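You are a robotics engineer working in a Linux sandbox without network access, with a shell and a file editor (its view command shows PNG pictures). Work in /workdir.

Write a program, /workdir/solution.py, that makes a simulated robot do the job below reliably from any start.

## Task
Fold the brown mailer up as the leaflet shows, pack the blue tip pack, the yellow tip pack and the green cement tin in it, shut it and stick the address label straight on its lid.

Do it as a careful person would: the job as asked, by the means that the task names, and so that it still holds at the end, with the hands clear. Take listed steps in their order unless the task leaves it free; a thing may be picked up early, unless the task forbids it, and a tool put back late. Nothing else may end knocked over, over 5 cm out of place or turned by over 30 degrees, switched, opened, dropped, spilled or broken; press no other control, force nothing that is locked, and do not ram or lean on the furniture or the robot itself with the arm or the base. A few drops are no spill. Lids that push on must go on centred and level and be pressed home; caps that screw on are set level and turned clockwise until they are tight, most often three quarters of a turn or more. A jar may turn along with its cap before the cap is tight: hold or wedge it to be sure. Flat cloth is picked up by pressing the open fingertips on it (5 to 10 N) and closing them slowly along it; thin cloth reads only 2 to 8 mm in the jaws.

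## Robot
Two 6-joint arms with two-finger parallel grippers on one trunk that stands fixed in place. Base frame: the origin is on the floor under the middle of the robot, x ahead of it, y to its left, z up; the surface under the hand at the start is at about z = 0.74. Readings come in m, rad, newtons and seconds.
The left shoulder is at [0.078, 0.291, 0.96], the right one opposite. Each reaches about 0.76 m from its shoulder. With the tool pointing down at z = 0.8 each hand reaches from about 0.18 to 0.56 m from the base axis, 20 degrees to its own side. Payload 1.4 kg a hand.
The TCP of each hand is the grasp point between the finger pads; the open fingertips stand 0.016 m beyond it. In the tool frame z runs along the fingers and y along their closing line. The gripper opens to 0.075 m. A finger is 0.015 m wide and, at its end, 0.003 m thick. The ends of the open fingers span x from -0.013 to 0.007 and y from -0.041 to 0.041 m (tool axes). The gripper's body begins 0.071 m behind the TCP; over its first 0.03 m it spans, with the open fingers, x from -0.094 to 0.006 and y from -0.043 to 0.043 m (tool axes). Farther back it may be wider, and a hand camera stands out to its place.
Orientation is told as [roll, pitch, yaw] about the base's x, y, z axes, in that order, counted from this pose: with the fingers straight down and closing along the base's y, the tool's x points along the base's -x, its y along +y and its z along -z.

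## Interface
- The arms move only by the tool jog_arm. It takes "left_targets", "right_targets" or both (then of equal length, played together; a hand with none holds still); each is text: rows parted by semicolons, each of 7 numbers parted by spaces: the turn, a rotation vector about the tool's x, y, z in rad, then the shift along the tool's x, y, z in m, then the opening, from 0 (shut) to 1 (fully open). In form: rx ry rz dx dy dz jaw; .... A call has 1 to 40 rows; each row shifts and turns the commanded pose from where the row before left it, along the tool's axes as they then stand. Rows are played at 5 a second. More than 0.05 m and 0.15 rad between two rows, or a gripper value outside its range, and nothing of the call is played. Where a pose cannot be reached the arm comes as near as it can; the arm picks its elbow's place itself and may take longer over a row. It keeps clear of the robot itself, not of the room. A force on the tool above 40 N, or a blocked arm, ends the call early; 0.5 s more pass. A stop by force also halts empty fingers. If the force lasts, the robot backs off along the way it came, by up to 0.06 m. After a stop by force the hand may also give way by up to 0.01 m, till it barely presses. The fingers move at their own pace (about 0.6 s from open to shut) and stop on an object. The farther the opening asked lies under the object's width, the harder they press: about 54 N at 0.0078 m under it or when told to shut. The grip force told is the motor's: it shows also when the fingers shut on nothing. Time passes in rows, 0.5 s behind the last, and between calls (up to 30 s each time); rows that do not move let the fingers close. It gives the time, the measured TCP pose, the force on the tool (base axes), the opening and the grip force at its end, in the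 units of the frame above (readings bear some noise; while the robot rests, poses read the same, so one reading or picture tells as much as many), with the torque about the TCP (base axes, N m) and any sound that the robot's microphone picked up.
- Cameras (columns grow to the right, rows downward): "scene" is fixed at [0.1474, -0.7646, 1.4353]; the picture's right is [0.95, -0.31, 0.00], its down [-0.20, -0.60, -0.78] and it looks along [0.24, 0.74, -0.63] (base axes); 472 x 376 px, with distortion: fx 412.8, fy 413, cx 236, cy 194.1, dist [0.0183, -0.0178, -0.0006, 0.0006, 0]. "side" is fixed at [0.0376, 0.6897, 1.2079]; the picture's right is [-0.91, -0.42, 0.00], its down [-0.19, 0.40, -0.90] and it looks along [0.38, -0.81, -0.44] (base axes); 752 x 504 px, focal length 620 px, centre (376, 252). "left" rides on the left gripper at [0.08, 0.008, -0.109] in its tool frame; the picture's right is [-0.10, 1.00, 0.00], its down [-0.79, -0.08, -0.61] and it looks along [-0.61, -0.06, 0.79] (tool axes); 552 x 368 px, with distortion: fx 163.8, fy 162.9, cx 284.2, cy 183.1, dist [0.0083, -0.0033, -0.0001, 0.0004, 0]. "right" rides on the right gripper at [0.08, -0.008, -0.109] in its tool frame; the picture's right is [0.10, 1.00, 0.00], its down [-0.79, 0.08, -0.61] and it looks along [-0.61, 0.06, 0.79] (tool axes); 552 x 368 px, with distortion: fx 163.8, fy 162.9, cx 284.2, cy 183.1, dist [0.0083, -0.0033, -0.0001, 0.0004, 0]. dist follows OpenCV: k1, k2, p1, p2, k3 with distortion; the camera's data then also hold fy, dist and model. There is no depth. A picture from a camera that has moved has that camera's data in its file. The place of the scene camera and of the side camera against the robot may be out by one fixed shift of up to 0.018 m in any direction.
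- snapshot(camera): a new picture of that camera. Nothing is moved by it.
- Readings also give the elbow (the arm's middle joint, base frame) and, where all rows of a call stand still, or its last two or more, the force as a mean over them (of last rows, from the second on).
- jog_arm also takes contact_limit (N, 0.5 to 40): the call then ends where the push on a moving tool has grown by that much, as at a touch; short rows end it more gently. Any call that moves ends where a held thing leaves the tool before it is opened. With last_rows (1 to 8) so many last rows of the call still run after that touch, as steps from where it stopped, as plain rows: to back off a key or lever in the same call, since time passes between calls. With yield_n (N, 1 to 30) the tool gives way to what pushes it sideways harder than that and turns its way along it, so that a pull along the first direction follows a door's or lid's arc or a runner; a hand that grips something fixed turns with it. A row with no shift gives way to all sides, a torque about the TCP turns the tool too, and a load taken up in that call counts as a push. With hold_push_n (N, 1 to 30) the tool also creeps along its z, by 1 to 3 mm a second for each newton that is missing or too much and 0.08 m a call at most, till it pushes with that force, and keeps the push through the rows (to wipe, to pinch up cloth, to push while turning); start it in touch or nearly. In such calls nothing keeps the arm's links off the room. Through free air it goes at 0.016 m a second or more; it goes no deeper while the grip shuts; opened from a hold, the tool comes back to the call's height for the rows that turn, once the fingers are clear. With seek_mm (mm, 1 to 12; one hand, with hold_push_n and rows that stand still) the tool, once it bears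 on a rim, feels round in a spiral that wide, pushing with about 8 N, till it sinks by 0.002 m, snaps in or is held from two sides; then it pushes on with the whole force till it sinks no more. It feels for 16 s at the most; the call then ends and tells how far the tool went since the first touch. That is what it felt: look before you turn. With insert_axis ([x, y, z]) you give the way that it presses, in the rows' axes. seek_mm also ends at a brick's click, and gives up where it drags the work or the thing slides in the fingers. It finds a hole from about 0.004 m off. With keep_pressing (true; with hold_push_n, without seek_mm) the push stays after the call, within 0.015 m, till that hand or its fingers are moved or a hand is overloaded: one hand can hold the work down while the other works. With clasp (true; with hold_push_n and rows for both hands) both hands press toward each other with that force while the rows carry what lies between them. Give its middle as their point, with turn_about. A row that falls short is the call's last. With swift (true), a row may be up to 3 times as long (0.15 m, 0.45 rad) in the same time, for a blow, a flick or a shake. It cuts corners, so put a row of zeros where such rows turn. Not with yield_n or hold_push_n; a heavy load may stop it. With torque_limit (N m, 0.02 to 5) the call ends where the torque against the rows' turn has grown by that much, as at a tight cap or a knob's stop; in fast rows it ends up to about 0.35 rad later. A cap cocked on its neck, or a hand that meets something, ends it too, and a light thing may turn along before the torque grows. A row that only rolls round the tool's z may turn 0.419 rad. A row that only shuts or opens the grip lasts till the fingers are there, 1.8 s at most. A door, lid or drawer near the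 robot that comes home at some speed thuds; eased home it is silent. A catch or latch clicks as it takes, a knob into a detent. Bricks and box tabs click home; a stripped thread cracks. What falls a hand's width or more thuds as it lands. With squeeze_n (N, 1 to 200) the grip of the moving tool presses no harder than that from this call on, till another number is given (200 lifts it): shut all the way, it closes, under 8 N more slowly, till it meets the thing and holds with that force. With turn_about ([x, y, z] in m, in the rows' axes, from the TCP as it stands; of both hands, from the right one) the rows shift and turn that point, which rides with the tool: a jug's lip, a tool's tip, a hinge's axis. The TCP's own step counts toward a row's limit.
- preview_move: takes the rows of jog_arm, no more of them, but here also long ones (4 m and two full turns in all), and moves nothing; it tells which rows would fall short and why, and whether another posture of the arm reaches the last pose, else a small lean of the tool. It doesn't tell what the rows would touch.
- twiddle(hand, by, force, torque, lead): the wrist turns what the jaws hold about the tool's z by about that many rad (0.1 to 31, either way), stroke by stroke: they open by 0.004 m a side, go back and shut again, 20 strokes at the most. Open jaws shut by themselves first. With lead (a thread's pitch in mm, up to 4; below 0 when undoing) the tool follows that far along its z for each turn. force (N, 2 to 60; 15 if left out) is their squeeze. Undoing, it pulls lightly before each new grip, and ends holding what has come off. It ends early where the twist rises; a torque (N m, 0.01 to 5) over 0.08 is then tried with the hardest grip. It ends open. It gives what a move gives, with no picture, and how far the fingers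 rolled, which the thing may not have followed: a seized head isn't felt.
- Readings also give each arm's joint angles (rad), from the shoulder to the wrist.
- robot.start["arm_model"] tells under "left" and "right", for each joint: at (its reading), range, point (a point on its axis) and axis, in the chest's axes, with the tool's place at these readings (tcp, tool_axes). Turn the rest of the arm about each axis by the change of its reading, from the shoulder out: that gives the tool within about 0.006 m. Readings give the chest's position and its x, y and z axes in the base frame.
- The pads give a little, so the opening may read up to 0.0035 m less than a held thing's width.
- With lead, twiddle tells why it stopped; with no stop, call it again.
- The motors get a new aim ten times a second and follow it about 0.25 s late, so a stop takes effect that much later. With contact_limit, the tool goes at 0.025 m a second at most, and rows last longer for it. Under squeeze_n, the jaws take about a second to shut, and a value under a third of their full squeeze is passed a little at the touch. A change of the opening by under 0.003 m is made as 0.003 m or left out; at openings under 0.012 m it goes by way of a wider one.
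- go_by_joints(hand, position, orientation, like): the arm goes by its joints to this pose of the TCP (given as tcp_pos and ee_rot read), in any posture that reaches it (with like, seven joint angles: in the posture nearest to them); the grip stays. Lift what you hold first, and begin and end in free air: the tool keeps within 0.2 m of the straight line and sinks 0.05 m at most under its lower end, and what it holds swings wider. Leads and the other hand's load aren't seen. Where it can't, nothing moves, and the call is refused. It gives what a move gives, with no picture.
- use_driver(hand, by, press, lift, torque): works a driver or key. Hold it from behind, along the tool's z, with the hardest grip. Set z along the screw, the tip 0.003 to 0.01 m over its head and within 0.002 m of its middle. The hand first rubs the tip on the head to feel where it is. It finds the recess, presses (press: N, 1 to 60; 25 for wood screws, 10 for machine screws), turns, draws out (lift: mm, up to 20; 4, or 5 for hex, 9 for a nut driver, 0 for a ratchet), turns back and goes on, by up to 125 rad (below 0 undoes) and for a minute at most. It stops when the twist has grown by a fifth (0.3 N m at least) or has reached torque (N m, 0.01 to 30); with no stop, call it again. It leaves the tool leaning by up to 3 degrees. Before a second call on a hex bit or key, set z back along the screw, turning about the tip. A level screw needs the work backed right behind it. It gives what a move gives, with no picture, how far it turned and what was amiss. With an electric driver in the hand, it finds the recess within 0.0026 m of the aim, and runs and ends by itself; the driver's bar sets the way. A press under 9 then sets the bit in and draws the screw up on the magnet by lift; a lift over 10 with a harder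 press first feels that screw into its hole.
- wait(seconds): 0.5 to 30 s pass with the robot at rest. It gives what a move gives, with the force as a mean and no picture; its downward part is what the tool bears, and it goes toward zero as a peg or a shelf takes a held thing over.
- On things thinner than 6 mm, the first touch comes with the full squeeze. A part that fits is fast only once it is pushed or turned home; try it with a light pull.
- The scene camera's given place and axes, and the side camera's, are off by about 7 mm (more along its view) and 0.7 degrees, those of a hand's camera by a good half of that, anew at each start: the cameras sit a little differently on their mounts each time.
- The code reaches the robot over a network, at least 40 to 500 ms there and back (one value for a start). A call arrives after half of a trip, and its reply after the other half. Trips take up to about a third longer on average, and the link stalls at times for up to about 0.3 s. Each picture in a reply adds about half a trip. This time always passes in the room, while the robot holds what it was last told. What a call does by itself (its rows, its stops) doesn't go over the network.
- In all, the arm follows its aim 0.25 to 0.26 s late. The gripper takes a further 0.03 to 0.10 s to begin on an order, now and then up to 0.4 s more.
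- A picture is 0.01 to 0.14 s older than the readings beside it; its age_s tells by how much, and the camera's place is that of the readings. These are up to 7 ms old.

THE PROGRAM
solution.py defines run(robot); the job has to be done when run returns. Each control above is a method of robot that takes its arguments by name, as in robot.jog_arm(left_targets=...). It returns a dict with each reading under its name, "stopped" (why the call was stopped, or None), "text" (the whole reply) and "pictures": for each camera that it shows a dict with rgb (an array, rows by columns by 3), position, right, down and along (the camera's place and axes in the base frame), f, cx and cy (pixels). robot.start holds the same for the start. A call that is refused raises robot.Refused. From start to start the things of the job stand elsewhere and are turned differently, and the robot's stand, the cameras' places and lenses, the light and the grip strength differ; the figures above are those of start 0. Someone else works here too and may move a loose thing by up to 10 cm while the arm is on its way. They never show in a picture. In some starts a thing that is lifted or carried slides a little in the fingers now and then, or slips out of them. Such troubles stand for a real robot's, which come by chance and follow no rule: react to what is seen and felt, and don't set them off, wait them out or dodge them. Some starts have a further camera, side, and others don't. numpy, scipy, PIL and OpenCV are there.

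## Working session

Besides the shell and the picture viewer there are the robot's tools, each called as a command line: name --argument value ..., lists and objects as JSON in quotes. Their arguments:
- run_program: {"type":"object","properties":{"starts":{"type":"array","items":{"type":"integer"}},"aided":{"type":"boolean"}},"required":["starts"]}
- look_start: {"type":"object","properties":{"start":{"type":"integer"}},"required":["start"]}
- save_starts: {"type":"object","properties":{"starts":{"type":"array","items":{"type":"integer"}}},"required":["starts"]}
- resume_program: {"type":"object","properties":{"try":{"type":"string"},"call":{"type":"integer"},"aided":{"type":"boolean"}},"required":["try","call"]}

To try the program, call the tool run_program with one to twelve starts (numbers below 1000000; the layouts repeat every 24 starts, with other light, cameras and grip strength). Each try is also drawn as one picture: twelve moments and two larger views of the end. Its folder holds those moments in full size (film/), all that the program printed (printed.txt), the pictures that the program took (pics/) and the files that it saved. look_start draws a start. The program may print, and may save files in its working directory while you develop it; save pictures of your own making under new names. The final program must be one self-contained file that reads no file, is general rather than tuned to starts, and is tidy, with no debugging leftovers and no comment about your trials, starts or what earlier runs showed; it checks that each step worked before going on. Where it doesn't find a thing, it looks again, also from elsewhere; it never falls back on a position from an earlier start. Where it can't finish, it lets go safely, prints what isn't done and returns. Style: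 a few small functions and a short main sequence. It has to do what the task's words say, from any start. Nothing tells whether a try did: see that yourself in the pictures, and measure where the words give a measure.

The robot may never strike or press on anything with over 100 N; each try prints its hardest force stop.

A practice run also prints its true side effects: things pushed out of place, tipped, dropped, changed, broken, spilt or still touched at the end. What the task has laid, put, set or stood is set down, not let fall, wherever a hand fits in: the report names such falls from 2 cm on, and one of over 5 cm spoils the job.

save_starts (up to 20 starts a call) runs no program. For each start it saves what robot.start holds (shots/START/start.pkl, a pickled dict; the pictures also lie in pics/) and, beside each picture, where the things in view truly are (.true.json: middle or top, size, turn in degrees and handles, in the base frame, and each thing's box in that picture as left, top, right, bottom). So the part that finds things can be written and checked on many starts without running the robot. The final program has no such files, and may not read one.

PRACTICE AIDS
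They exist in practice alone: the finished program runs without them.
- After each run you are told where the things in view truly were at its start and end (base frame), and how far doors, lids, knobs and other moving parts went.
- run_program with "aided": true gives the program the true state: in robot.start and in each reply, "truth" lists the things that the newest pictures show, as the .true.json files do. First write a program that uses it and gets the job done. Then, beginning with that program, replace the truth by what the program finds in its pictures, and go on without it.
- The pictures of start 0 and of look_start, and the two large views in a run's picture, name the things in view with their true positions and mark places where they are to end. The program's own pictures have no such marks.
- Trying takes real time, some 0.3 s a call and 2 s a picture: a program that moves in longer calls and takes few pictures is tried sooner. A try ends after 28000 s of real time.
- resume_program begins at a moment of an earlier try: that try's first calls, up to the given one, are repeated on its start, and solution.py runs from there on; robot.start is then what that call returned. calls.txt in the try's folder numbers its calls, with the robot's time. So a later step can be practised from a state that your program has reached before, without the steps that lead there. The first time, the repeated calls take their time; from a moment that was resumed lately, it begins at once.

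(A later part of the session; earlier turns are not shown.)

```bash
cd /workdir && wc src/*.py tools/*.py && cat mk.sh dry.sh
```

```text
    50    146   1124 src/a_math.py
   138   1115   7526 src/b_arm.py
   102    699   5039 src/c_box.py
   236   1813  13627 src/d_see.py
   256   1712  13856 src/e_move.py
   191   1261  11108 src/e_watch.py
   192   1117   9665 src/f_hand.py
   178   1259  10342 src/g_place.py
   291   2162  17192 src/h_fold.py
    93    579   4981 src/i_pack.py
   107    724   6037 src/j_shut.py
    95    592   5011 src/k_label.py
    41    121   1387 src/z_main.py
    18     46   1314 tools/avg.py
    38    127   2405 tools/ba.py
    14     38   1019 tools/body.py
    13     50    807 tools/cal11.py
     6     14    386 tools/cam.py
    25     87   1504 tools/col.py
    12     49    816 tools/crops.py
    92    387   5694 tools/dev.py
    54    215   2780 tools/dry.py
     4     24    289 tools/ed.py
    37    141   2590 tools/errm.py
    19     66   1314 tools/errm2.py
     7     19    294 tools/errm3.py
    29    127   1879 tools/errm4.py
    23     99   1584 tools/errm5.py
    84    250   5062 tools/fit1.py
    15     38   1027 tools/g1.py
    38    115   2545 tools/g2.py
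    34     83   1603 tools/kin.py
    22     80   1639 tools/lay2.py
    26     82   1676 tools/layouts.py
    66    242   3363 tools/lib0.py
    74    276   3852 tools/lib1.py
   107    410   6375 tools/lib2.py
   115    545   7828 tools/lib3.py
    84    345   4653 tools/lib4.py
    18     72   1400 tools/load.py
    33    110   1804 tools/map.py
    13     55    672 tools/mont.py
    20     69   1147 tools/pr.py
    31    125   2051 tools/pr2.py
    14     60   1175 tools/pr3.py
    22    118   1268 tools/pr4.py
     8     21    489 tools/rect.py
    12     62   1143 tools/t1.py
     7     30    553 tools/t2.py
    43    218   2841 tools/t3.py
     9     51    713 tools/t4.py
    13     59   1015 tools/t5.py
    12     44    835 tools/trk.py
  3281  18349 188299 total
#!/bin/bash
# mk.sh 'develop args'  -> dev solution.py
cd /workdir; cat src/[a-z]_*.py tools/dev.py > solution.py; echo "run=develop($1)" >> solution.py; python3 -m py_compile solution.py
#!/bin/bash
export OMP_NUM_THREADS=1 OPENBLAS_NUM_THREADS=1; cd /workdir; timeout 575 python3 tools/dry.py "$1" ${2:-0} 2>&1 | awk '!s[$0]++' | cut -c1-600 | head -40
```

```bash
cd /workdir && cat src/a_math.py src/b_arm.py src/c_box.py src/e_move.py
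```

```text
from collections import namedtuple
from contextlib import suppress
from copy import deepcopy
from functools import partial
from itertools import product, starmap

import cv2
import numpy as np
from scipy.linalg import block_diag
from scipy.spatial.transform import Rotation

U, V, Z = np.eye(3)
HANDS = ('left', 'right')
rad, deg, norm = np.radians, np.degrees, np.linalg.norm


def unit(v):
    v = np.asarray(v, float)
    return v / np.maximum(np.linalg.norm(v, axis=-1, keepdims=True), 1e-12)


def dot(a, b):
    return (a * b).sum(-1)


def apply(R, v):
    return np.einsum('...ij,...j->...i', R, v)


def exp(v):
    return Rotation.from_rotvec(v).as_matrix()


def log(R):
    return Rotation.from_matrix(R).as_rotvec()


def turn(axis, degrees):
    return exp(unit(axis) * rad(degrees))


def steps(start, end, size):
    return np.linspace(start, end, int(abs(end - start) / size) + 2)


def axes(z, x):
    """Tool axes with the fingers along z and the camera side as near to x as can be."""
    z = unit(z)
    x = unit(x - z * dot(z, np.asarray(x))[..., None])
    return np.stack([x, np.cross(z, x), z], -1)


# ---------------------------------------------------------------- the arms

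JOINTS = [0, 1, 3, 4, 5, 6]
GAIN = np.array([80, 80, 80, 10, 10, 10.])
LAG = np.array([.148, .148, .148, .162, .162, .162])
FRICTION = np.array([2.5, 4.5, 4, 3, 2.5, 4]) * 1e-3
SAG = rad([.05, .05, .02, .29, .6, 0])
SHOULDER, UPPER, FORE, CRANK, DROP = .02, .264, .2523, .2404, .074
WRIST = np.array([-.044, 0, -.1663])
TIP = np.array([0, 0, .016])
OPEN = .075


def balls_along(a, b, r, n):
    return [(*p, r) for p in np.linspace(a, b, n)]


def hand_balls():
    """Spheres that fill the shut hand, in tool axes, and the way each one goes as the jaws open."""
    finger = [(-.003, .0015, .013, .003), (.003, .0015, .013, .003), (.002, .002, .005, .004), (-.008, .002, .005, .004)]
    finger += balls_along((.001, .003, -.005), (-.018, .003, -.005), .005, 3)
    finger += balls_along((-.001, .005, -.018), (-.029, .005, -.018), .007, 3)
    finger += balls_along((-.005, .009, -.036), (-.048, .009, -.038), .011, 4)
    finger += balls_along((-.009, .015, -.058), (-.08, .015, -.058), .015, 4)
    body = [b for y in (-.03, 0, .03) for b in balls_along((-.012, y, -.078), (-.076, y, -.078), .018, 3)]
    body += balls_along((-.044, 0, -.105), (-.044, 0, -.166), .031, 3)
    body += balls_along((0, 0, -.125), (.055, 0, -.125), .01, 4) + [(.085, 0, -.117, .02)]
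    balls = np.vstack([finger, np.array(finger) * [1, -1, 1, 1], body])
    return balls, np.repeat([.5, -.5, 0], [len(finger), len(finger), len(body)])


HAND, SPREAD = hand_balls()
LINKS = [.032, .032, .032, .028, .028, .05, .068, .066, .056, .049, .046, .042, .045, .045, .045, .045]


class Arm:
    """Closed-form kinematics. error holds six joint offsets, then the mount's shift and turn."""

    def __init__(self, model, chest, error):
        self.side = np.sign(model['point'][0][1])
        self.foot = np.array([*model['point'][0][:2], model['point'][1][2]]) + chest
        self.low, self.high = np.array(model['range'])[JOINTS].T
        self.error, self.load = error, np.zeros((0, 4))

    def chain(self, q):
        """TCP, tool axes, joint points and joint axes of the nominal arm."""
        q = np.moveaxis(np.asarray(q), -1, 0)[..., None]
        out = U * np.cos(q[0]) - V * self.side * np.sin(q[0])
        across = np.cross(Z, out)
        way = lambda angle: out * np.sin(angle) + Z * np.cos(angle)
        pitch = q[1] + q[2] + q[3]
        shoulder = self.foot + SHOULDER * out
        elbow = shoulder + UPPER * way(q[1])
        knuckle = elbow + FORE * way(q[1] + q[2] - CRANK)
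        wrist = knuckle + DROP * way(pitch)
        swing = way(pitch - np.pi / 2)
        z = way(pitch) * np.sin(q[4]) - across * self.side * np.cos(q[4])
        x = -swing * np.cos(q[5]) + np.cross(z, swing) * self.side * np.sin(q[5])
        R = np.stack([x, np.cross(z, x), z], -1)
        points = np.stack([self.foot + 0 * out, shoulder, elbow, knuckle, wrist, wrist], -2)
        spins = np.stack([0 * out - Z * self.side, across, across, across, swing * self.side, -z * self.side], -2)
        return wrist - R @ WRIST, R, points, spins

    def joints(self, tcp, R):
        """Nominal joint angles for a pose; out of reach, the elbow's angle is below its range."""
        wrist = tcp + R @ WRIST - self.foot
        out = unit(wrist * [1, 1, 0])
        z = R[..., 2]
        pitch = np.arctan2(-dot(z, out), -z[..., 2]) + np.pi
        r = dot(wrist, out) - SHOULDER - DROP * np.sin(pitch)
        h = wrist[..., 2] - DROP * np.cos(pitch)
        c = (r * r + h * h - UPPER ** 2 - FORE ** 2) / (2 * UPPER * FORE)
        bend = np.arccos(np.clip(c, -1, 1))
        q1 = np.arctan2(r, h) - np.arctan2(FORE * np.sin(bend), UPPER + FORE * np.cos(bend))
        swing = -out * np.cos(pitch)[..., None] + Z * np.sin(pitch)[..., None]
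        return np.stack([-self.side * np.arctan2(out[..., 1], out[..., 0]), q1,
                         bend + CRANK - np.maximum(c - 1, 0), pitch - q1 - bend - CRANK,
                         np.arccos(np.clip(-self.side * dot(z, np.cross(Z, out)), -1, 1)),
                         np.arctan2(self.side * dot(R[..., 0], np.cross(z, swing)), -dot(R[..., 0], swing))], -1)

    def slack(self, q):
        """How far the joints are from their ends and from a stretched elbow."""
        return np.minimum(np.minimum(q - self.low, self.high - q).min(-1), q[..., 2] - CRANK - .15)

    def effort(self, q, force, point=TIP):
        """Joint torques that put a force on the work at a point of the tool."""
        tcp, R, points, spins = self.chain(q)
        return dot(np.cross(spins, (tcp + apply(R, point))[..., None, :] - points), np.asarray(force)[..., None, :])

    def sag(self, q, effort=0):
        """How far the links stand from their readings, by offsets and under load."""
        tcp, R, points, spins = self.chain(q)
        middles = np.stack([points[..., 1:3, :].mean(-2), points[..., 2:4, :].mean(-2), points[..., 4, :],
                            tcp + R @ [-.03, 0, -.09]], -2)
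        borne = np.array([[12, 10, 8, 8], [12, 10, 8, 8], [0, 10, 8, 8], [0, 0, 8, 8], [0, 0, 0, 8], [0, 0, 0, 8]])
        load = dot(np.cross(borne @ middles - borne.sum(1)[:, None] * points, -Z), spins) - effort
        return self.error[:6] + SAG * load + np.tanh(load / .1) * [0, 0, 0, .0024, 0, 0]

    def true(self, q, effort=0):
        """The chain as it truly stands at these readings."""
        tcp, R, points, spins = self.chain(q + self.sag(q, effort))
        B = exp(self.error[9:12])
        place = lambda p: (p - self.foot) @ B.T + self.foot + self.error[6:9]
        return place(tcp), B @ R, place(points), spins @ B.T

    def readings(self, tcp, R, force=np.zeros(3), point=TIP):
        """Readings at which the tool truly has this pose, and the torques for the force."""
        B = exp(self.error[9:12])
        q = self.joints((tcp - self.foot - self.error[6:9]) @ B + self.foot, B.T @ R)
        effort = self.effort(q, force, point)
        return q - self.sag(q, effort), effort

    def balls(self, q, jaw):
        """Spheres that fill hand and arm: centres and radii."""
        tcp, R, points, spins = self.true(q)
        hand = HAND[:, :3] + SPREAD[:, None] * V * np.asarray(jaw)[..., None, None]
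        shoulder, elbow, knuckle, wrist = (points[..., k, :] for k in (1, 2, 3, 4))
        swing, down = spins[..., 4, :] * self.side, unit(wrist - knuckle)
        crook = elbow + np.cross(unit(knuckle - elbow), .045 * spins[..., 2, :]) - .018 * self.side * spins[..., 2, :]
        arm = [wrist - .072 * swing, wrist - .035 * swing, wrist + .035 * swing, wrist + .07 * swing + .022 * down,
               wrist + .07 * swing - .015 * down, knuckle + .015 * down]
        arm += [crook + (knuckle - crook) * k for k in np.linspace(.12, .84, 6)]
        arm += [shoulder + (elbow - shoulder) * k for k in np.linspace(.25, 1, 4)]
        hand, load = (tcp[..., None, :] + p @ np.swapaxes(R, -1, -2) for p in (hand, self.load[:, :3]))
        return np.concatenate([hand, np.stack(arm, -2), load], -2), np.r_[HAND[:, 3], LINKS, self.load[:, 3]]


def bearable(effort):
    """The share of these joint torques that can be asked for before an arm counts as blocked."""
    return 1 / np.maximum(abs(effort / GAIN / LAG).max(-1), 1)


def gap_between(a, b):
    """Least distance between two sets of spheres."""
    d = dot(a[0], a[0])[..., :, None] + dot(b[0], b[0])[..., None, :] - 2 * a[0] @ np.swapaxes(b[0], -1, -2)
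    return (np.sqrt(np.maximum(d, 0)) - a[1][:, None] - b[1]).min((-1, -2))
# ---------------------------------------------------------------- the mailer

TABLE, CARD, LID = .74, .003, .076
ITEMS = BLUE, YELLOW, TIN = 'blue tip pack', 'yellow tip pack', 'green cement tin'
LABEL = 'address label'
SIZES = {BLUE: (.085, .05, .018), YELLOW: (.085, .05, .018), TIN: (.056, .056, .017), LABEL: (.076, .114, 0)}
FEEDER = .12, .118, .075
SIDES = {'left': -1, 'right': 1}


def mirrored(half):
    return half + [(-u, v) for u, v in half[::-1]]


def blank():
    """Every panel of the flat blank: parent, a point of its crease, the way it points, and its outline."""
    ear = [(.095, .062), (.1478, .062), (.1478, .1118), (.1238, .1254), (.095, .1284)]
    wing = [(.087, .1305), (.095, .1305), (.1211, .145), (.137, .1598), (.1515, .1786), (.1515, .2104), (.087, .2333)]
    panels = {
        'base': (None, (0, .0563), -V, mirrored([(.0982, -.0563), (.0982, .0563)])),
        'front': ('base', (0, -.0563), -V, mirrored([(.095, -.1297), (.095, -.0563)])),
        'back': (None, (0, .0563), V, mirrored([(.095, .0563), (.095, .1298)])),
        'lid': ('back', (0, .1298), V, mirrored([(.087, .1298), (.087, .2388)])),
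        'tuck': ('lid', (0, .2388), V, mirrored([(.083, .2388), (.0828, .2885), (.0784, .2978), (.0684, .3065)]))}
    for side, s in SIDES.items():
        for name, parent, hinge, outline in [
                ('front ear', 'front', (.095, -.095), [(u, -v) for u, v in ear[::-1]]),
                ('back ear', 'back', (.095, .095), ear), ('wing', 'lid', (.087, .185), wing),
                ('outer', 'base', (.0982, 0), [(.0982, -.0582), (.1712, -.0582), (.1712, .0582), (.0982, .0582)]),
                ('top', side + ' outer', (.1712, 0), [(.1712, -.056), (.178, -.0541), (.178, .0541), (.1712, .056)]),
                ('inner', side + ' top', (.178, 0), [(.178, -.0541), (.25, -.051), (.25, .051), (.178, .0541)])]:
            panels[f'{side} {name}'] = (parent, (s * hinge[0], hinge[1]), s * U, [(s * u, v) for u, v in outline[::s]])
    return {name: Panel(*spec) for name, spec in panels.items()}


class Panel:
    def __init__(self, parent, hinge, way, outline):
        self.parent, self.way, self.axis = parent, way, np.cross(way, Z)
        self.hinge = np.array([*hinge, CARD / 2])
        self.outline = np.c_[outline, np.full(len(outline), CARD / 2)]
        self.normals = unit(np.cross(np.roll(self.outline, -1, 0) - self.outline, Z))
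        self.length = dot(self.outline - self.hinge, way).max()

    def beside(self, points):
        """How far points of the panel's plane lie outside its outline."""
        return (points @ self.normals.T - dot(self.outline, self.normals)).max(-1)

    def reach(self):
        """From the crease straight on to the edge of the blank."""
        return self.length + sum(p.reach() for p in PANELS.values() if PANELS.get(p.parent) is self and p.way @ self.way > .9)


PANELS = blank()


def fold(angles):
    """Turn and shift that carry each panel from the flat blank to its place, for crease angles in degrees."""
    frames = {}
    for name, panel in PANELS.items():
        R, t = frames.get(panel.parent, (np.eye(3), np.zeros(3)))
        T = turn(panel.axis, angles.get(name, 0))
        frames[name] = R @ T, t + R @ (panel.hinge - T @ panel.hinge)
    return frames


def crease(name, angles, angle=None):
    """A point and the axis of a panel's crease, the way the panel points, and its inner face's normal."""
    panel = PANELS[name]
    R, t = fold(angles if angle is None else {**angles, name: angle})[name]
    return R @ panel.hinge + t, R @ panel.axis, R @ panel.way, R @ Z


class Block(namedtuple('Block', 'centre yaw size')):
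    """An upright box, or a tin if it is as wide as it is long."""

    def gaps(self, points):
        """How far points are outside it."""
        local, half = abs((points - self.centre) @ turn(Z, self.yaw)), np.array(self.size) / 2
        if half[0] == half[1]:
            local[..., 0], local[..., 1] = norm(local[..., :2], axis=-1), 0
        return norm(np.maximum(local - half, 0), axis=-1) + np.minimum((local - half).max(-1), 0)

    def corners(self):
        ring = [turn(Z, a) @ U for a in range(0, 360, 20)] if self.size[0] == self.size[1] else [U + V, V - U, -U - V, U - V]
        return np.array([p + z * Z for p in ring for z in (-1, 1)]) * self.size / 2 @ turn(Z, self.yaw).T + self.centre

    def moved(self, x, y, yaw):
        return self._replace(centre=np.array([x, y, self.centre[2]]), yaw=yaw)


def feeder_under(label):
    return Block(label.centre + turn(Z, label.yaw) @ V * .026 - Z * FEEDER[2] / 2, label.yaw, FEEDER)


def card_gaps(centres, radii, angles):
    """Distance of spheres, given in the mailer's frame, from each panel that stands off the table."""
    gaps = {}
    for name, (R, t) in fold(angles).items():
        panel, p = PANELS[name], (centres - t) @ R
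        if (panel.outline @ R[2] + t[2]).max() > 3 * CARD:
            gaps[name] = np.hypot(np.maximum(panel.beside(p), 0), p[..., 2] - CARD / 2) - radii - CARD / 2
    return gaps


# ---------------------------------------------------------------- moving

NONE = np.zeros(3)
DOWN = np.diag([-1., 1, -1])
HEEL, TOE, PALM = TIP + .006 * U, TIP - .006 * U, np.array([.006, 0, -.057])
OTHER = {'left': 'right', 'right': 'left'}
FINGERS = np.flatnonzero(HAND[:, 2] > -.045)
TIPS = np.flatnonzero(HAND[:, 2] > -.01)
Option = namedtuple('Option', 'index grade cost true told margins')


class Failed(Exception):
    """A step did not work out."""


class Aim:
    """Where a point of a hand is to be in the mailer's frame, and the force it is to exert there.
    With finger -1 or 1, the point rides on that finger."""

    def __init__(self, p, R, jaw=0., force=NONE, point=TIP, finger=0):
        self.p, self.R, self.jaw, self.force = np.array(p, float), R, jaw, np.array(force, float)
        self.point, self.finger = point, finger

    @property
    def spot(self):
        return self.point + V * self.finger * self.jaw / 2

    @property
    def tcp(self):
        return self.p - self.R @ self.spot

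    def but(self, **changes):
        return Aim(**{**vars(self), **changes})

    def by(self, shift, **changes):
        return self.but(p=self.p + shift, **changes)

    def on(self, point, finger=0):
        """The same pose, told by another point of the hand."""
        same = self.but(point=point, finger=finger)
        return same.by(self.tcp - same.tcp)

    def moved(self, R, t):
        return self.but(p=R @ self.p + t, R=R @ self.R, force=R @ self.force)

    def turned(self, point, axis, degrees):
        R = turn(axis, degrees)
        return self.moved(R, point - R @ point)

    def toward(self, end, step, push):
        """Aims on the straight way to another one, at most a step and a change of force apart."""
        start = self.on(end.point, end.finger)
        spin = log(start.R.T @ end.R)
        n = int(max(norm(end.p - start.p) / step, norm(spin) / .1, norm(end.force - start.force) / push,
                    abs(end.jaw - start.jaw) / .02) - 1e-6) + 1
        return [Aim(start.p + (end.p - start.p) * k, start.R @ exp(spin * k), start.jaw + (end.jaw - start.jaw) * k,
                    start.force + (end.force - start.force) * k, end.point, end.finger) for k in np.arange(1, n + 1) / n]


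def graded(margins, ample):
    """A score for margins: the worst one counts most, and none counts beyond what is ample."""
    share = np.minimum(margins / ample, 1)
    return share.min(-1) + .1 * share.mean(-1)


class Mover:
    """Drives the soft arms. It needs arms, pose (the mailer's frame), angles and blocks."""
    AMPLE = np.array([.2, .01, .01, .01, .02])

    def __init__(self, robot):
        self.robot, self.last, self.clicks = robot, robot.start, 0
        self.command, self.goal, self.wanted, self.loads = {}, {}, {}, {}

    def joints(self, hand):
        return np.array(self.last[hand + '_joint angles'])[JOINTS]

    def resume(self):
        """Takes the commands up from where the hands are."""
        for hand in HANDS:
            R = Rotation.from_euler('xyz', self.last[hand + '_ee_rot']).as_matrix() @ DOWN
            self.command[hand] = np.array(self.last[hand + '_tcp_pos']), R
            self.wanted[hand] = self.joints(hand)
            jaw = self.goal[hand].jaw if hand in self.goal else OPEN
            self.goal[hand] = Aim(*self.arms[hand].true(self.joints(hand))[:2], jaw, point=NONE)

    def aim(self, hand):
        """The hand's last aim."""
        R, t = self.pose
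        return self.goal[hand].moved(R.T, -R.T @ t)

    def felt(self, hand):
        """The last aim as it came true: where the hand has got to and what force it exerts."""
        arm, goal, q = self.arms[hand], self.goal[hand], self.joints(hand)
        give = arm.effort(np.tile(q, (3, 1)), np.eye(3), goal.spot).T / (GAIN * FRICTION)[:, None]
        force = goal.force + np.linalg.lstsq(give, (self.wanted[hand] - q) / FRICTION, rcond=None)[0]
        tcp, R = arm.true(q, arm.effort(q, force, goal.spot))[:2]
        return goal.but(p=tcp + R @ goal.spot, R=R, force=force).moved(self.pose[0].T, -self.pose[0].T @ self.pose[1])

    def solve(self, hand, aims):
        """Readings and joint torques for aims."""
        R, t = self.pose
        tcp, axes_, force, spot = (np.array([getattr(a, k) for a in aims]) for k in ('tcp', 'R', 'force', 'spot'))
        q, effort = self.arms[hand].readings(tcp @ R.T + t, R @ axes_, force @ R.T, spot)
        return q, effort * bearable(effort)[:, None]

    def holding(self, hand):
        return self.goal[hand].force[2] < -12

    def width(self, hand):
        return self.last[hand + '_width']

    def move(self, step=.02, push=6, squeeze=None, brace=False, **ways):
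        """Takes one hand or both along straight lines through their aims.
        With brace, the hand that holds the mailer down pushes back as hard as the other one pushes."""
        paths, plans = {}, {}
        for hand, way in ways.items():
            paths[hand] = aims = [self.aim(hand)]
            for end in way if isinstance(way, list) else [way]:
                aims += aims[-1].toward(end, step, push)
            if brace and self.holding(OTHER[hand]):
                hold = self.aim(OTHER[hand])
                paths[OTHER[hand]] = [hold.but(force=[*-.8 * a.force[:2], hold.force[2]]) for a in aims]
        for hand, aims in paths.items():
            q, effort = self.solve(hand, aims)
            if self.arms[hand].slack(q[1:]).min() < -.25:
                raise Failed(f'the {hand} hand cannot reach')
            rub, commands = np.zeros(6), []
            for change, command in zip(np.diff(q, axis=0), (q + effort / GAIN)[1:]):
                rub = np.where(abs(change) > 5e-4 if hand in ways else False, np.sign(change) * FRICTION, rub)
                commands.append(command + rub)
            plans[hand] = commands, [a.jaw for a in aims[1:]], q[-1], aims[-1]
        self.play(plans, **{'squeeze_n': squeeze} if squeeze else {})

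    def shove(self, hand, force):
        """Raises a hand's push for a moment beyond what its arm may keep up."""
        aim = self.aim(hand)
        R, t = self.pose
        q, lasting = (x[0] for x in self.solve(hand, [aim]))
        peak = self.arms[hand].effort(q, R @ unit(aim.force) * force, aim.spot)
        commands = [q + effort / GAIN for effort in (peak, peak, lasting)]
        self.play({hand: (commands, [aim.jaw] * 3, q, aim)})

    def play(self, plans, **limits):
        """Sends joint commands as rows of the tool's poses."""
        rows = {}
        for hand, (commands, jaws, self.wanted[hand], end) in plans.items():
            arm, (p0, R0), rows[hand] = self.arms[hand], self.command[hand], []
            commands = np.clip(commands, np.maximum(arm.low + .005, [-9, -9, CRANK + .05, -9, -9, -9]), arm.high - .005)
            for p, R, jaw in zip(*arm.chain(commands)[:2], jaws):
                spin = log(R0.T @ R)
                n = int(max(norm(p - p0) / .048, norm(spin) / .145)) + 1
                rows[hand] += [[*spin / n, *(R0 @ exp(spin * k / n)).T @ (p - p0) / n, min(jaw / OPEN, 1)] for k in range(n)]
                p0, R0 = p, R
            self.command[hand], self.goal[hand] = (p0, R0), end.moved(*self.pose)
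        count = max(map(len, rows.values()))
        for first in range(0, count, 40):
            padded = {hand: (r + [[0] * 6 + r[-1][6:]] * count)[first:min(first + 40, count)] for hand, r in rows.items()}
            self.last = self.robot.jog_arm(**{hand + '_targets': ';'.join(' '.join(f'{x:.6f}' for x in row) for row in r)
                                              for hand, r in padded.items()}, **limits)
            self.clicks += self.last['text'].count('click')
            if self.last['stopped'] or 'out of reach' in self.last['text']:
                self.resume()
                raise Failed(f'a move was cut short: {self.last["stopped"] or "out of reach"}')

    def follow(self, hand, at, marks, limit=10):
        """Tracks the aims at(mark) of a fold, and learns on the way how hard the card resists."""
        ahead = lambda m: unit(at(m + .5).p - at(m - .5).p)
        along, across = 0, NONE
        for before, mark in zip(marks, marks[1:]):
            self.move(**{hand: [at(m).but(force=at(m).force + along * ahead(m) + across) for m in ((before + mark) / 2, mark)]},
                      brace=True)
            extra = self.felt(hand).force - at(mark).force
            self.trace('step', hand, mark)
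            if norm(extra) > limit:
                raise Failed('the card is jammed')
            along = extra @ ahead(mark)
            across = .5 * (extra - along * ahead(mark))

    # ---- finding room for the hands

    def margins(self, hand, q, jaws, states, touch=()):
        """For readings [..., step, joint]: the margins to joint ends, table, stand, card and other things."""
        R, t = self.pose
        centres, radii = self.arms[hand].balls(q, jaws)
        local, n = (centres - t) @ R, len(HAND)
        card = np.full(q.shape[:-1], 1.)
        for k, state in enumerate(states):
            step = k if len(states) > 1 else slice(None)
            for name, gaps in card_gaps(local[..., step, :, :], radii, {**self.angles, **state}).items():
                card[..., step] = np.minimum(card[..., step], np.delete(gaps, FINGERS if name in touch else [], -1).min(-1))
        things = np.min([(block.gaps(centres) - radii).min(-1) for name, block in self.blocks().items() if name not in touch], 0)
        return np.stack([self.arms[hand].slack(q), np.delete(centres[..., 2] - radii, TIPS, -1).min(-1) - TABLE,
                         (np.maximum(centres[..., :n, 0] - .17, centres[..., :n, 2] - .85) - radii[:n]).min(-1),
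                         card, things], -1)

    def rank(self, hand, options, states, touch=(), keep=12):
        """The best of some options, each a cost and a list of aims: score, aims, true and commanded spheres."""
        arm, (costs, ways) = self.arms[hand], zip(*options)
        q, effort = (x.reshape(len(ways), -1, 6) for x in self.solve(hand, [a for way in ways for a in way]))
        able = np.flatnonzero(np.minimum(arm.slack(q), arm.slack(q + effort / GAIN) + .1).min(1) > 0)
        if not len(able):
            raise Failed(f'the {hand} hand cannot reach')
        jaws = np.array([[a.jaw for a in way] for way in ways])
        steps = np.arange(max(len(states), q.shape[1])) % q.shape[1]
        margins = self.margins(hand, q[able][:, steps], jaws[able][:, steps], states, touch).min(1)
        grades, costs = graded(margins, self.AMPLE), np.array(costs)[able]
        return [Option(k, grades[i], costs[i], arm.balls(q[k], jaws[k]), arm.balls((q + effort / GAIN)[k], OPEN), margins[i])
                for i in np.argsort(costs - grades)[:keep] for k in [able[i]]]

    def pair(self, first, second):
        """The indices of the two ranked options, one for each hand, that go best together."""
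        def score(a, b, gap=1.):
            return min(a.grade, b.grade, 1.1 * (gap - .015) / .025) + .1 * (a.grade + b.grade) - a.cost - b.cost
        best = -np.inf, None, None
        for a, b in sorted(product(first, second), key=lambda both: -score(*both))[:8000]:
            if score(a, b) <= best[0]:
                break
            gap = gap_between(a.told, b.told).min()
            if score(a, b, gap) > best[0]:
                best = max(best, (score(a, b, min(gap, gap_between(a.true, b.true).min())), a, b), key=lambda found: found[0])
        a, b = best[1:]
        self.trace('pair', a, b)
        return a.index, b.index

    def travel(self, hand, aim):
        """Takes a hand through free air to an aim, by the joints and around what is in the way. It leans if it cannot reach."""
        arm, other, (R, t) = self.arms[hand], OTHER[hand], self.pose
        across = np.cross(aim.p + (t - arm.foot) @ R, Z)
        aims = [aim.turned(aim.p, across, lean).but(force=NONE) for lean in range(0, 25, 3)]
        ends = self.solve(hand, aims)[0]
        choice = np.minimum(arm.slack(ends), -.02).argmax()
        start, end, aim = self.wanted[hand], ends[choice], aims[choice]
        if arm.slack(end) < -.15:
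            raise Failed(f'the {hand} hand cannot reach')
        blocked = [self.arms[other].balls(q, OPEN) for q in (self.joints(other), self.arms[other].joints(*self.command[other]))]
        random, share = np.random.default_rng(0), np.linspace(0, 1, 7)[:, None]
        for count, spread in (1, 0), (40, .3), (150, .6):
            vias = start + (end - start) * np.array([[.3], [.7]]) + spread * np.array([.6, .7, .7, 1, 1, 1]) * (
                random.normal(size=(count, 1, 6)) + .4 * random.normal(size=(count, 2, 6)))
            nodes = np.concatenate([np.tile(start, (count, 1, 1)), vias, np.tile(end, (count, 1, 1))], 1)
            q = (nodes[:, :-1, None] + np.diff(nodes, axis=1)[:, :, None] * share).reshape(count, -1, 6)
            balls = arm.balls(q, OPEN)
            gap = np.minimum(*(gap_between(balls, b) for b in blocked)) - .01
            low = (balls[0][..., 2] - balls[1]).min(-1) - TABLE
            margins = np.dstack([self.margins(hand, q, aim.jaw, [{}]), gap, low])
            ample = np.array([.1, .03, .02, .03, .04, .03, .035])
            need = np.minimum(np.minimum(margins[0, 0], margins[0, -1]), ample * [0, 1, 1, 1, 1, 1, 1])
            lack = np.maximum((need - margins) / np.maximum(need, ample / 3), .1).max(1)
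            best = (lack.max(1) + .03 * abs(np.diff(nodes, axis=1)).max(2).sum(1)).argmin()
            if lack[best].max() < .2:
                break
        self.trace('travel', hand, count, lack[best], margins[best].min(0))
        commands = [q for a, b in zip(nodes[best], nodes[best, 1:]) for q in np.linspace(a, b, int(abs(b - a).max() / .11) + 2)[1:]]
        self.play({hand: (commands, [aim.jaw] * len(commands), end, aim)})
```

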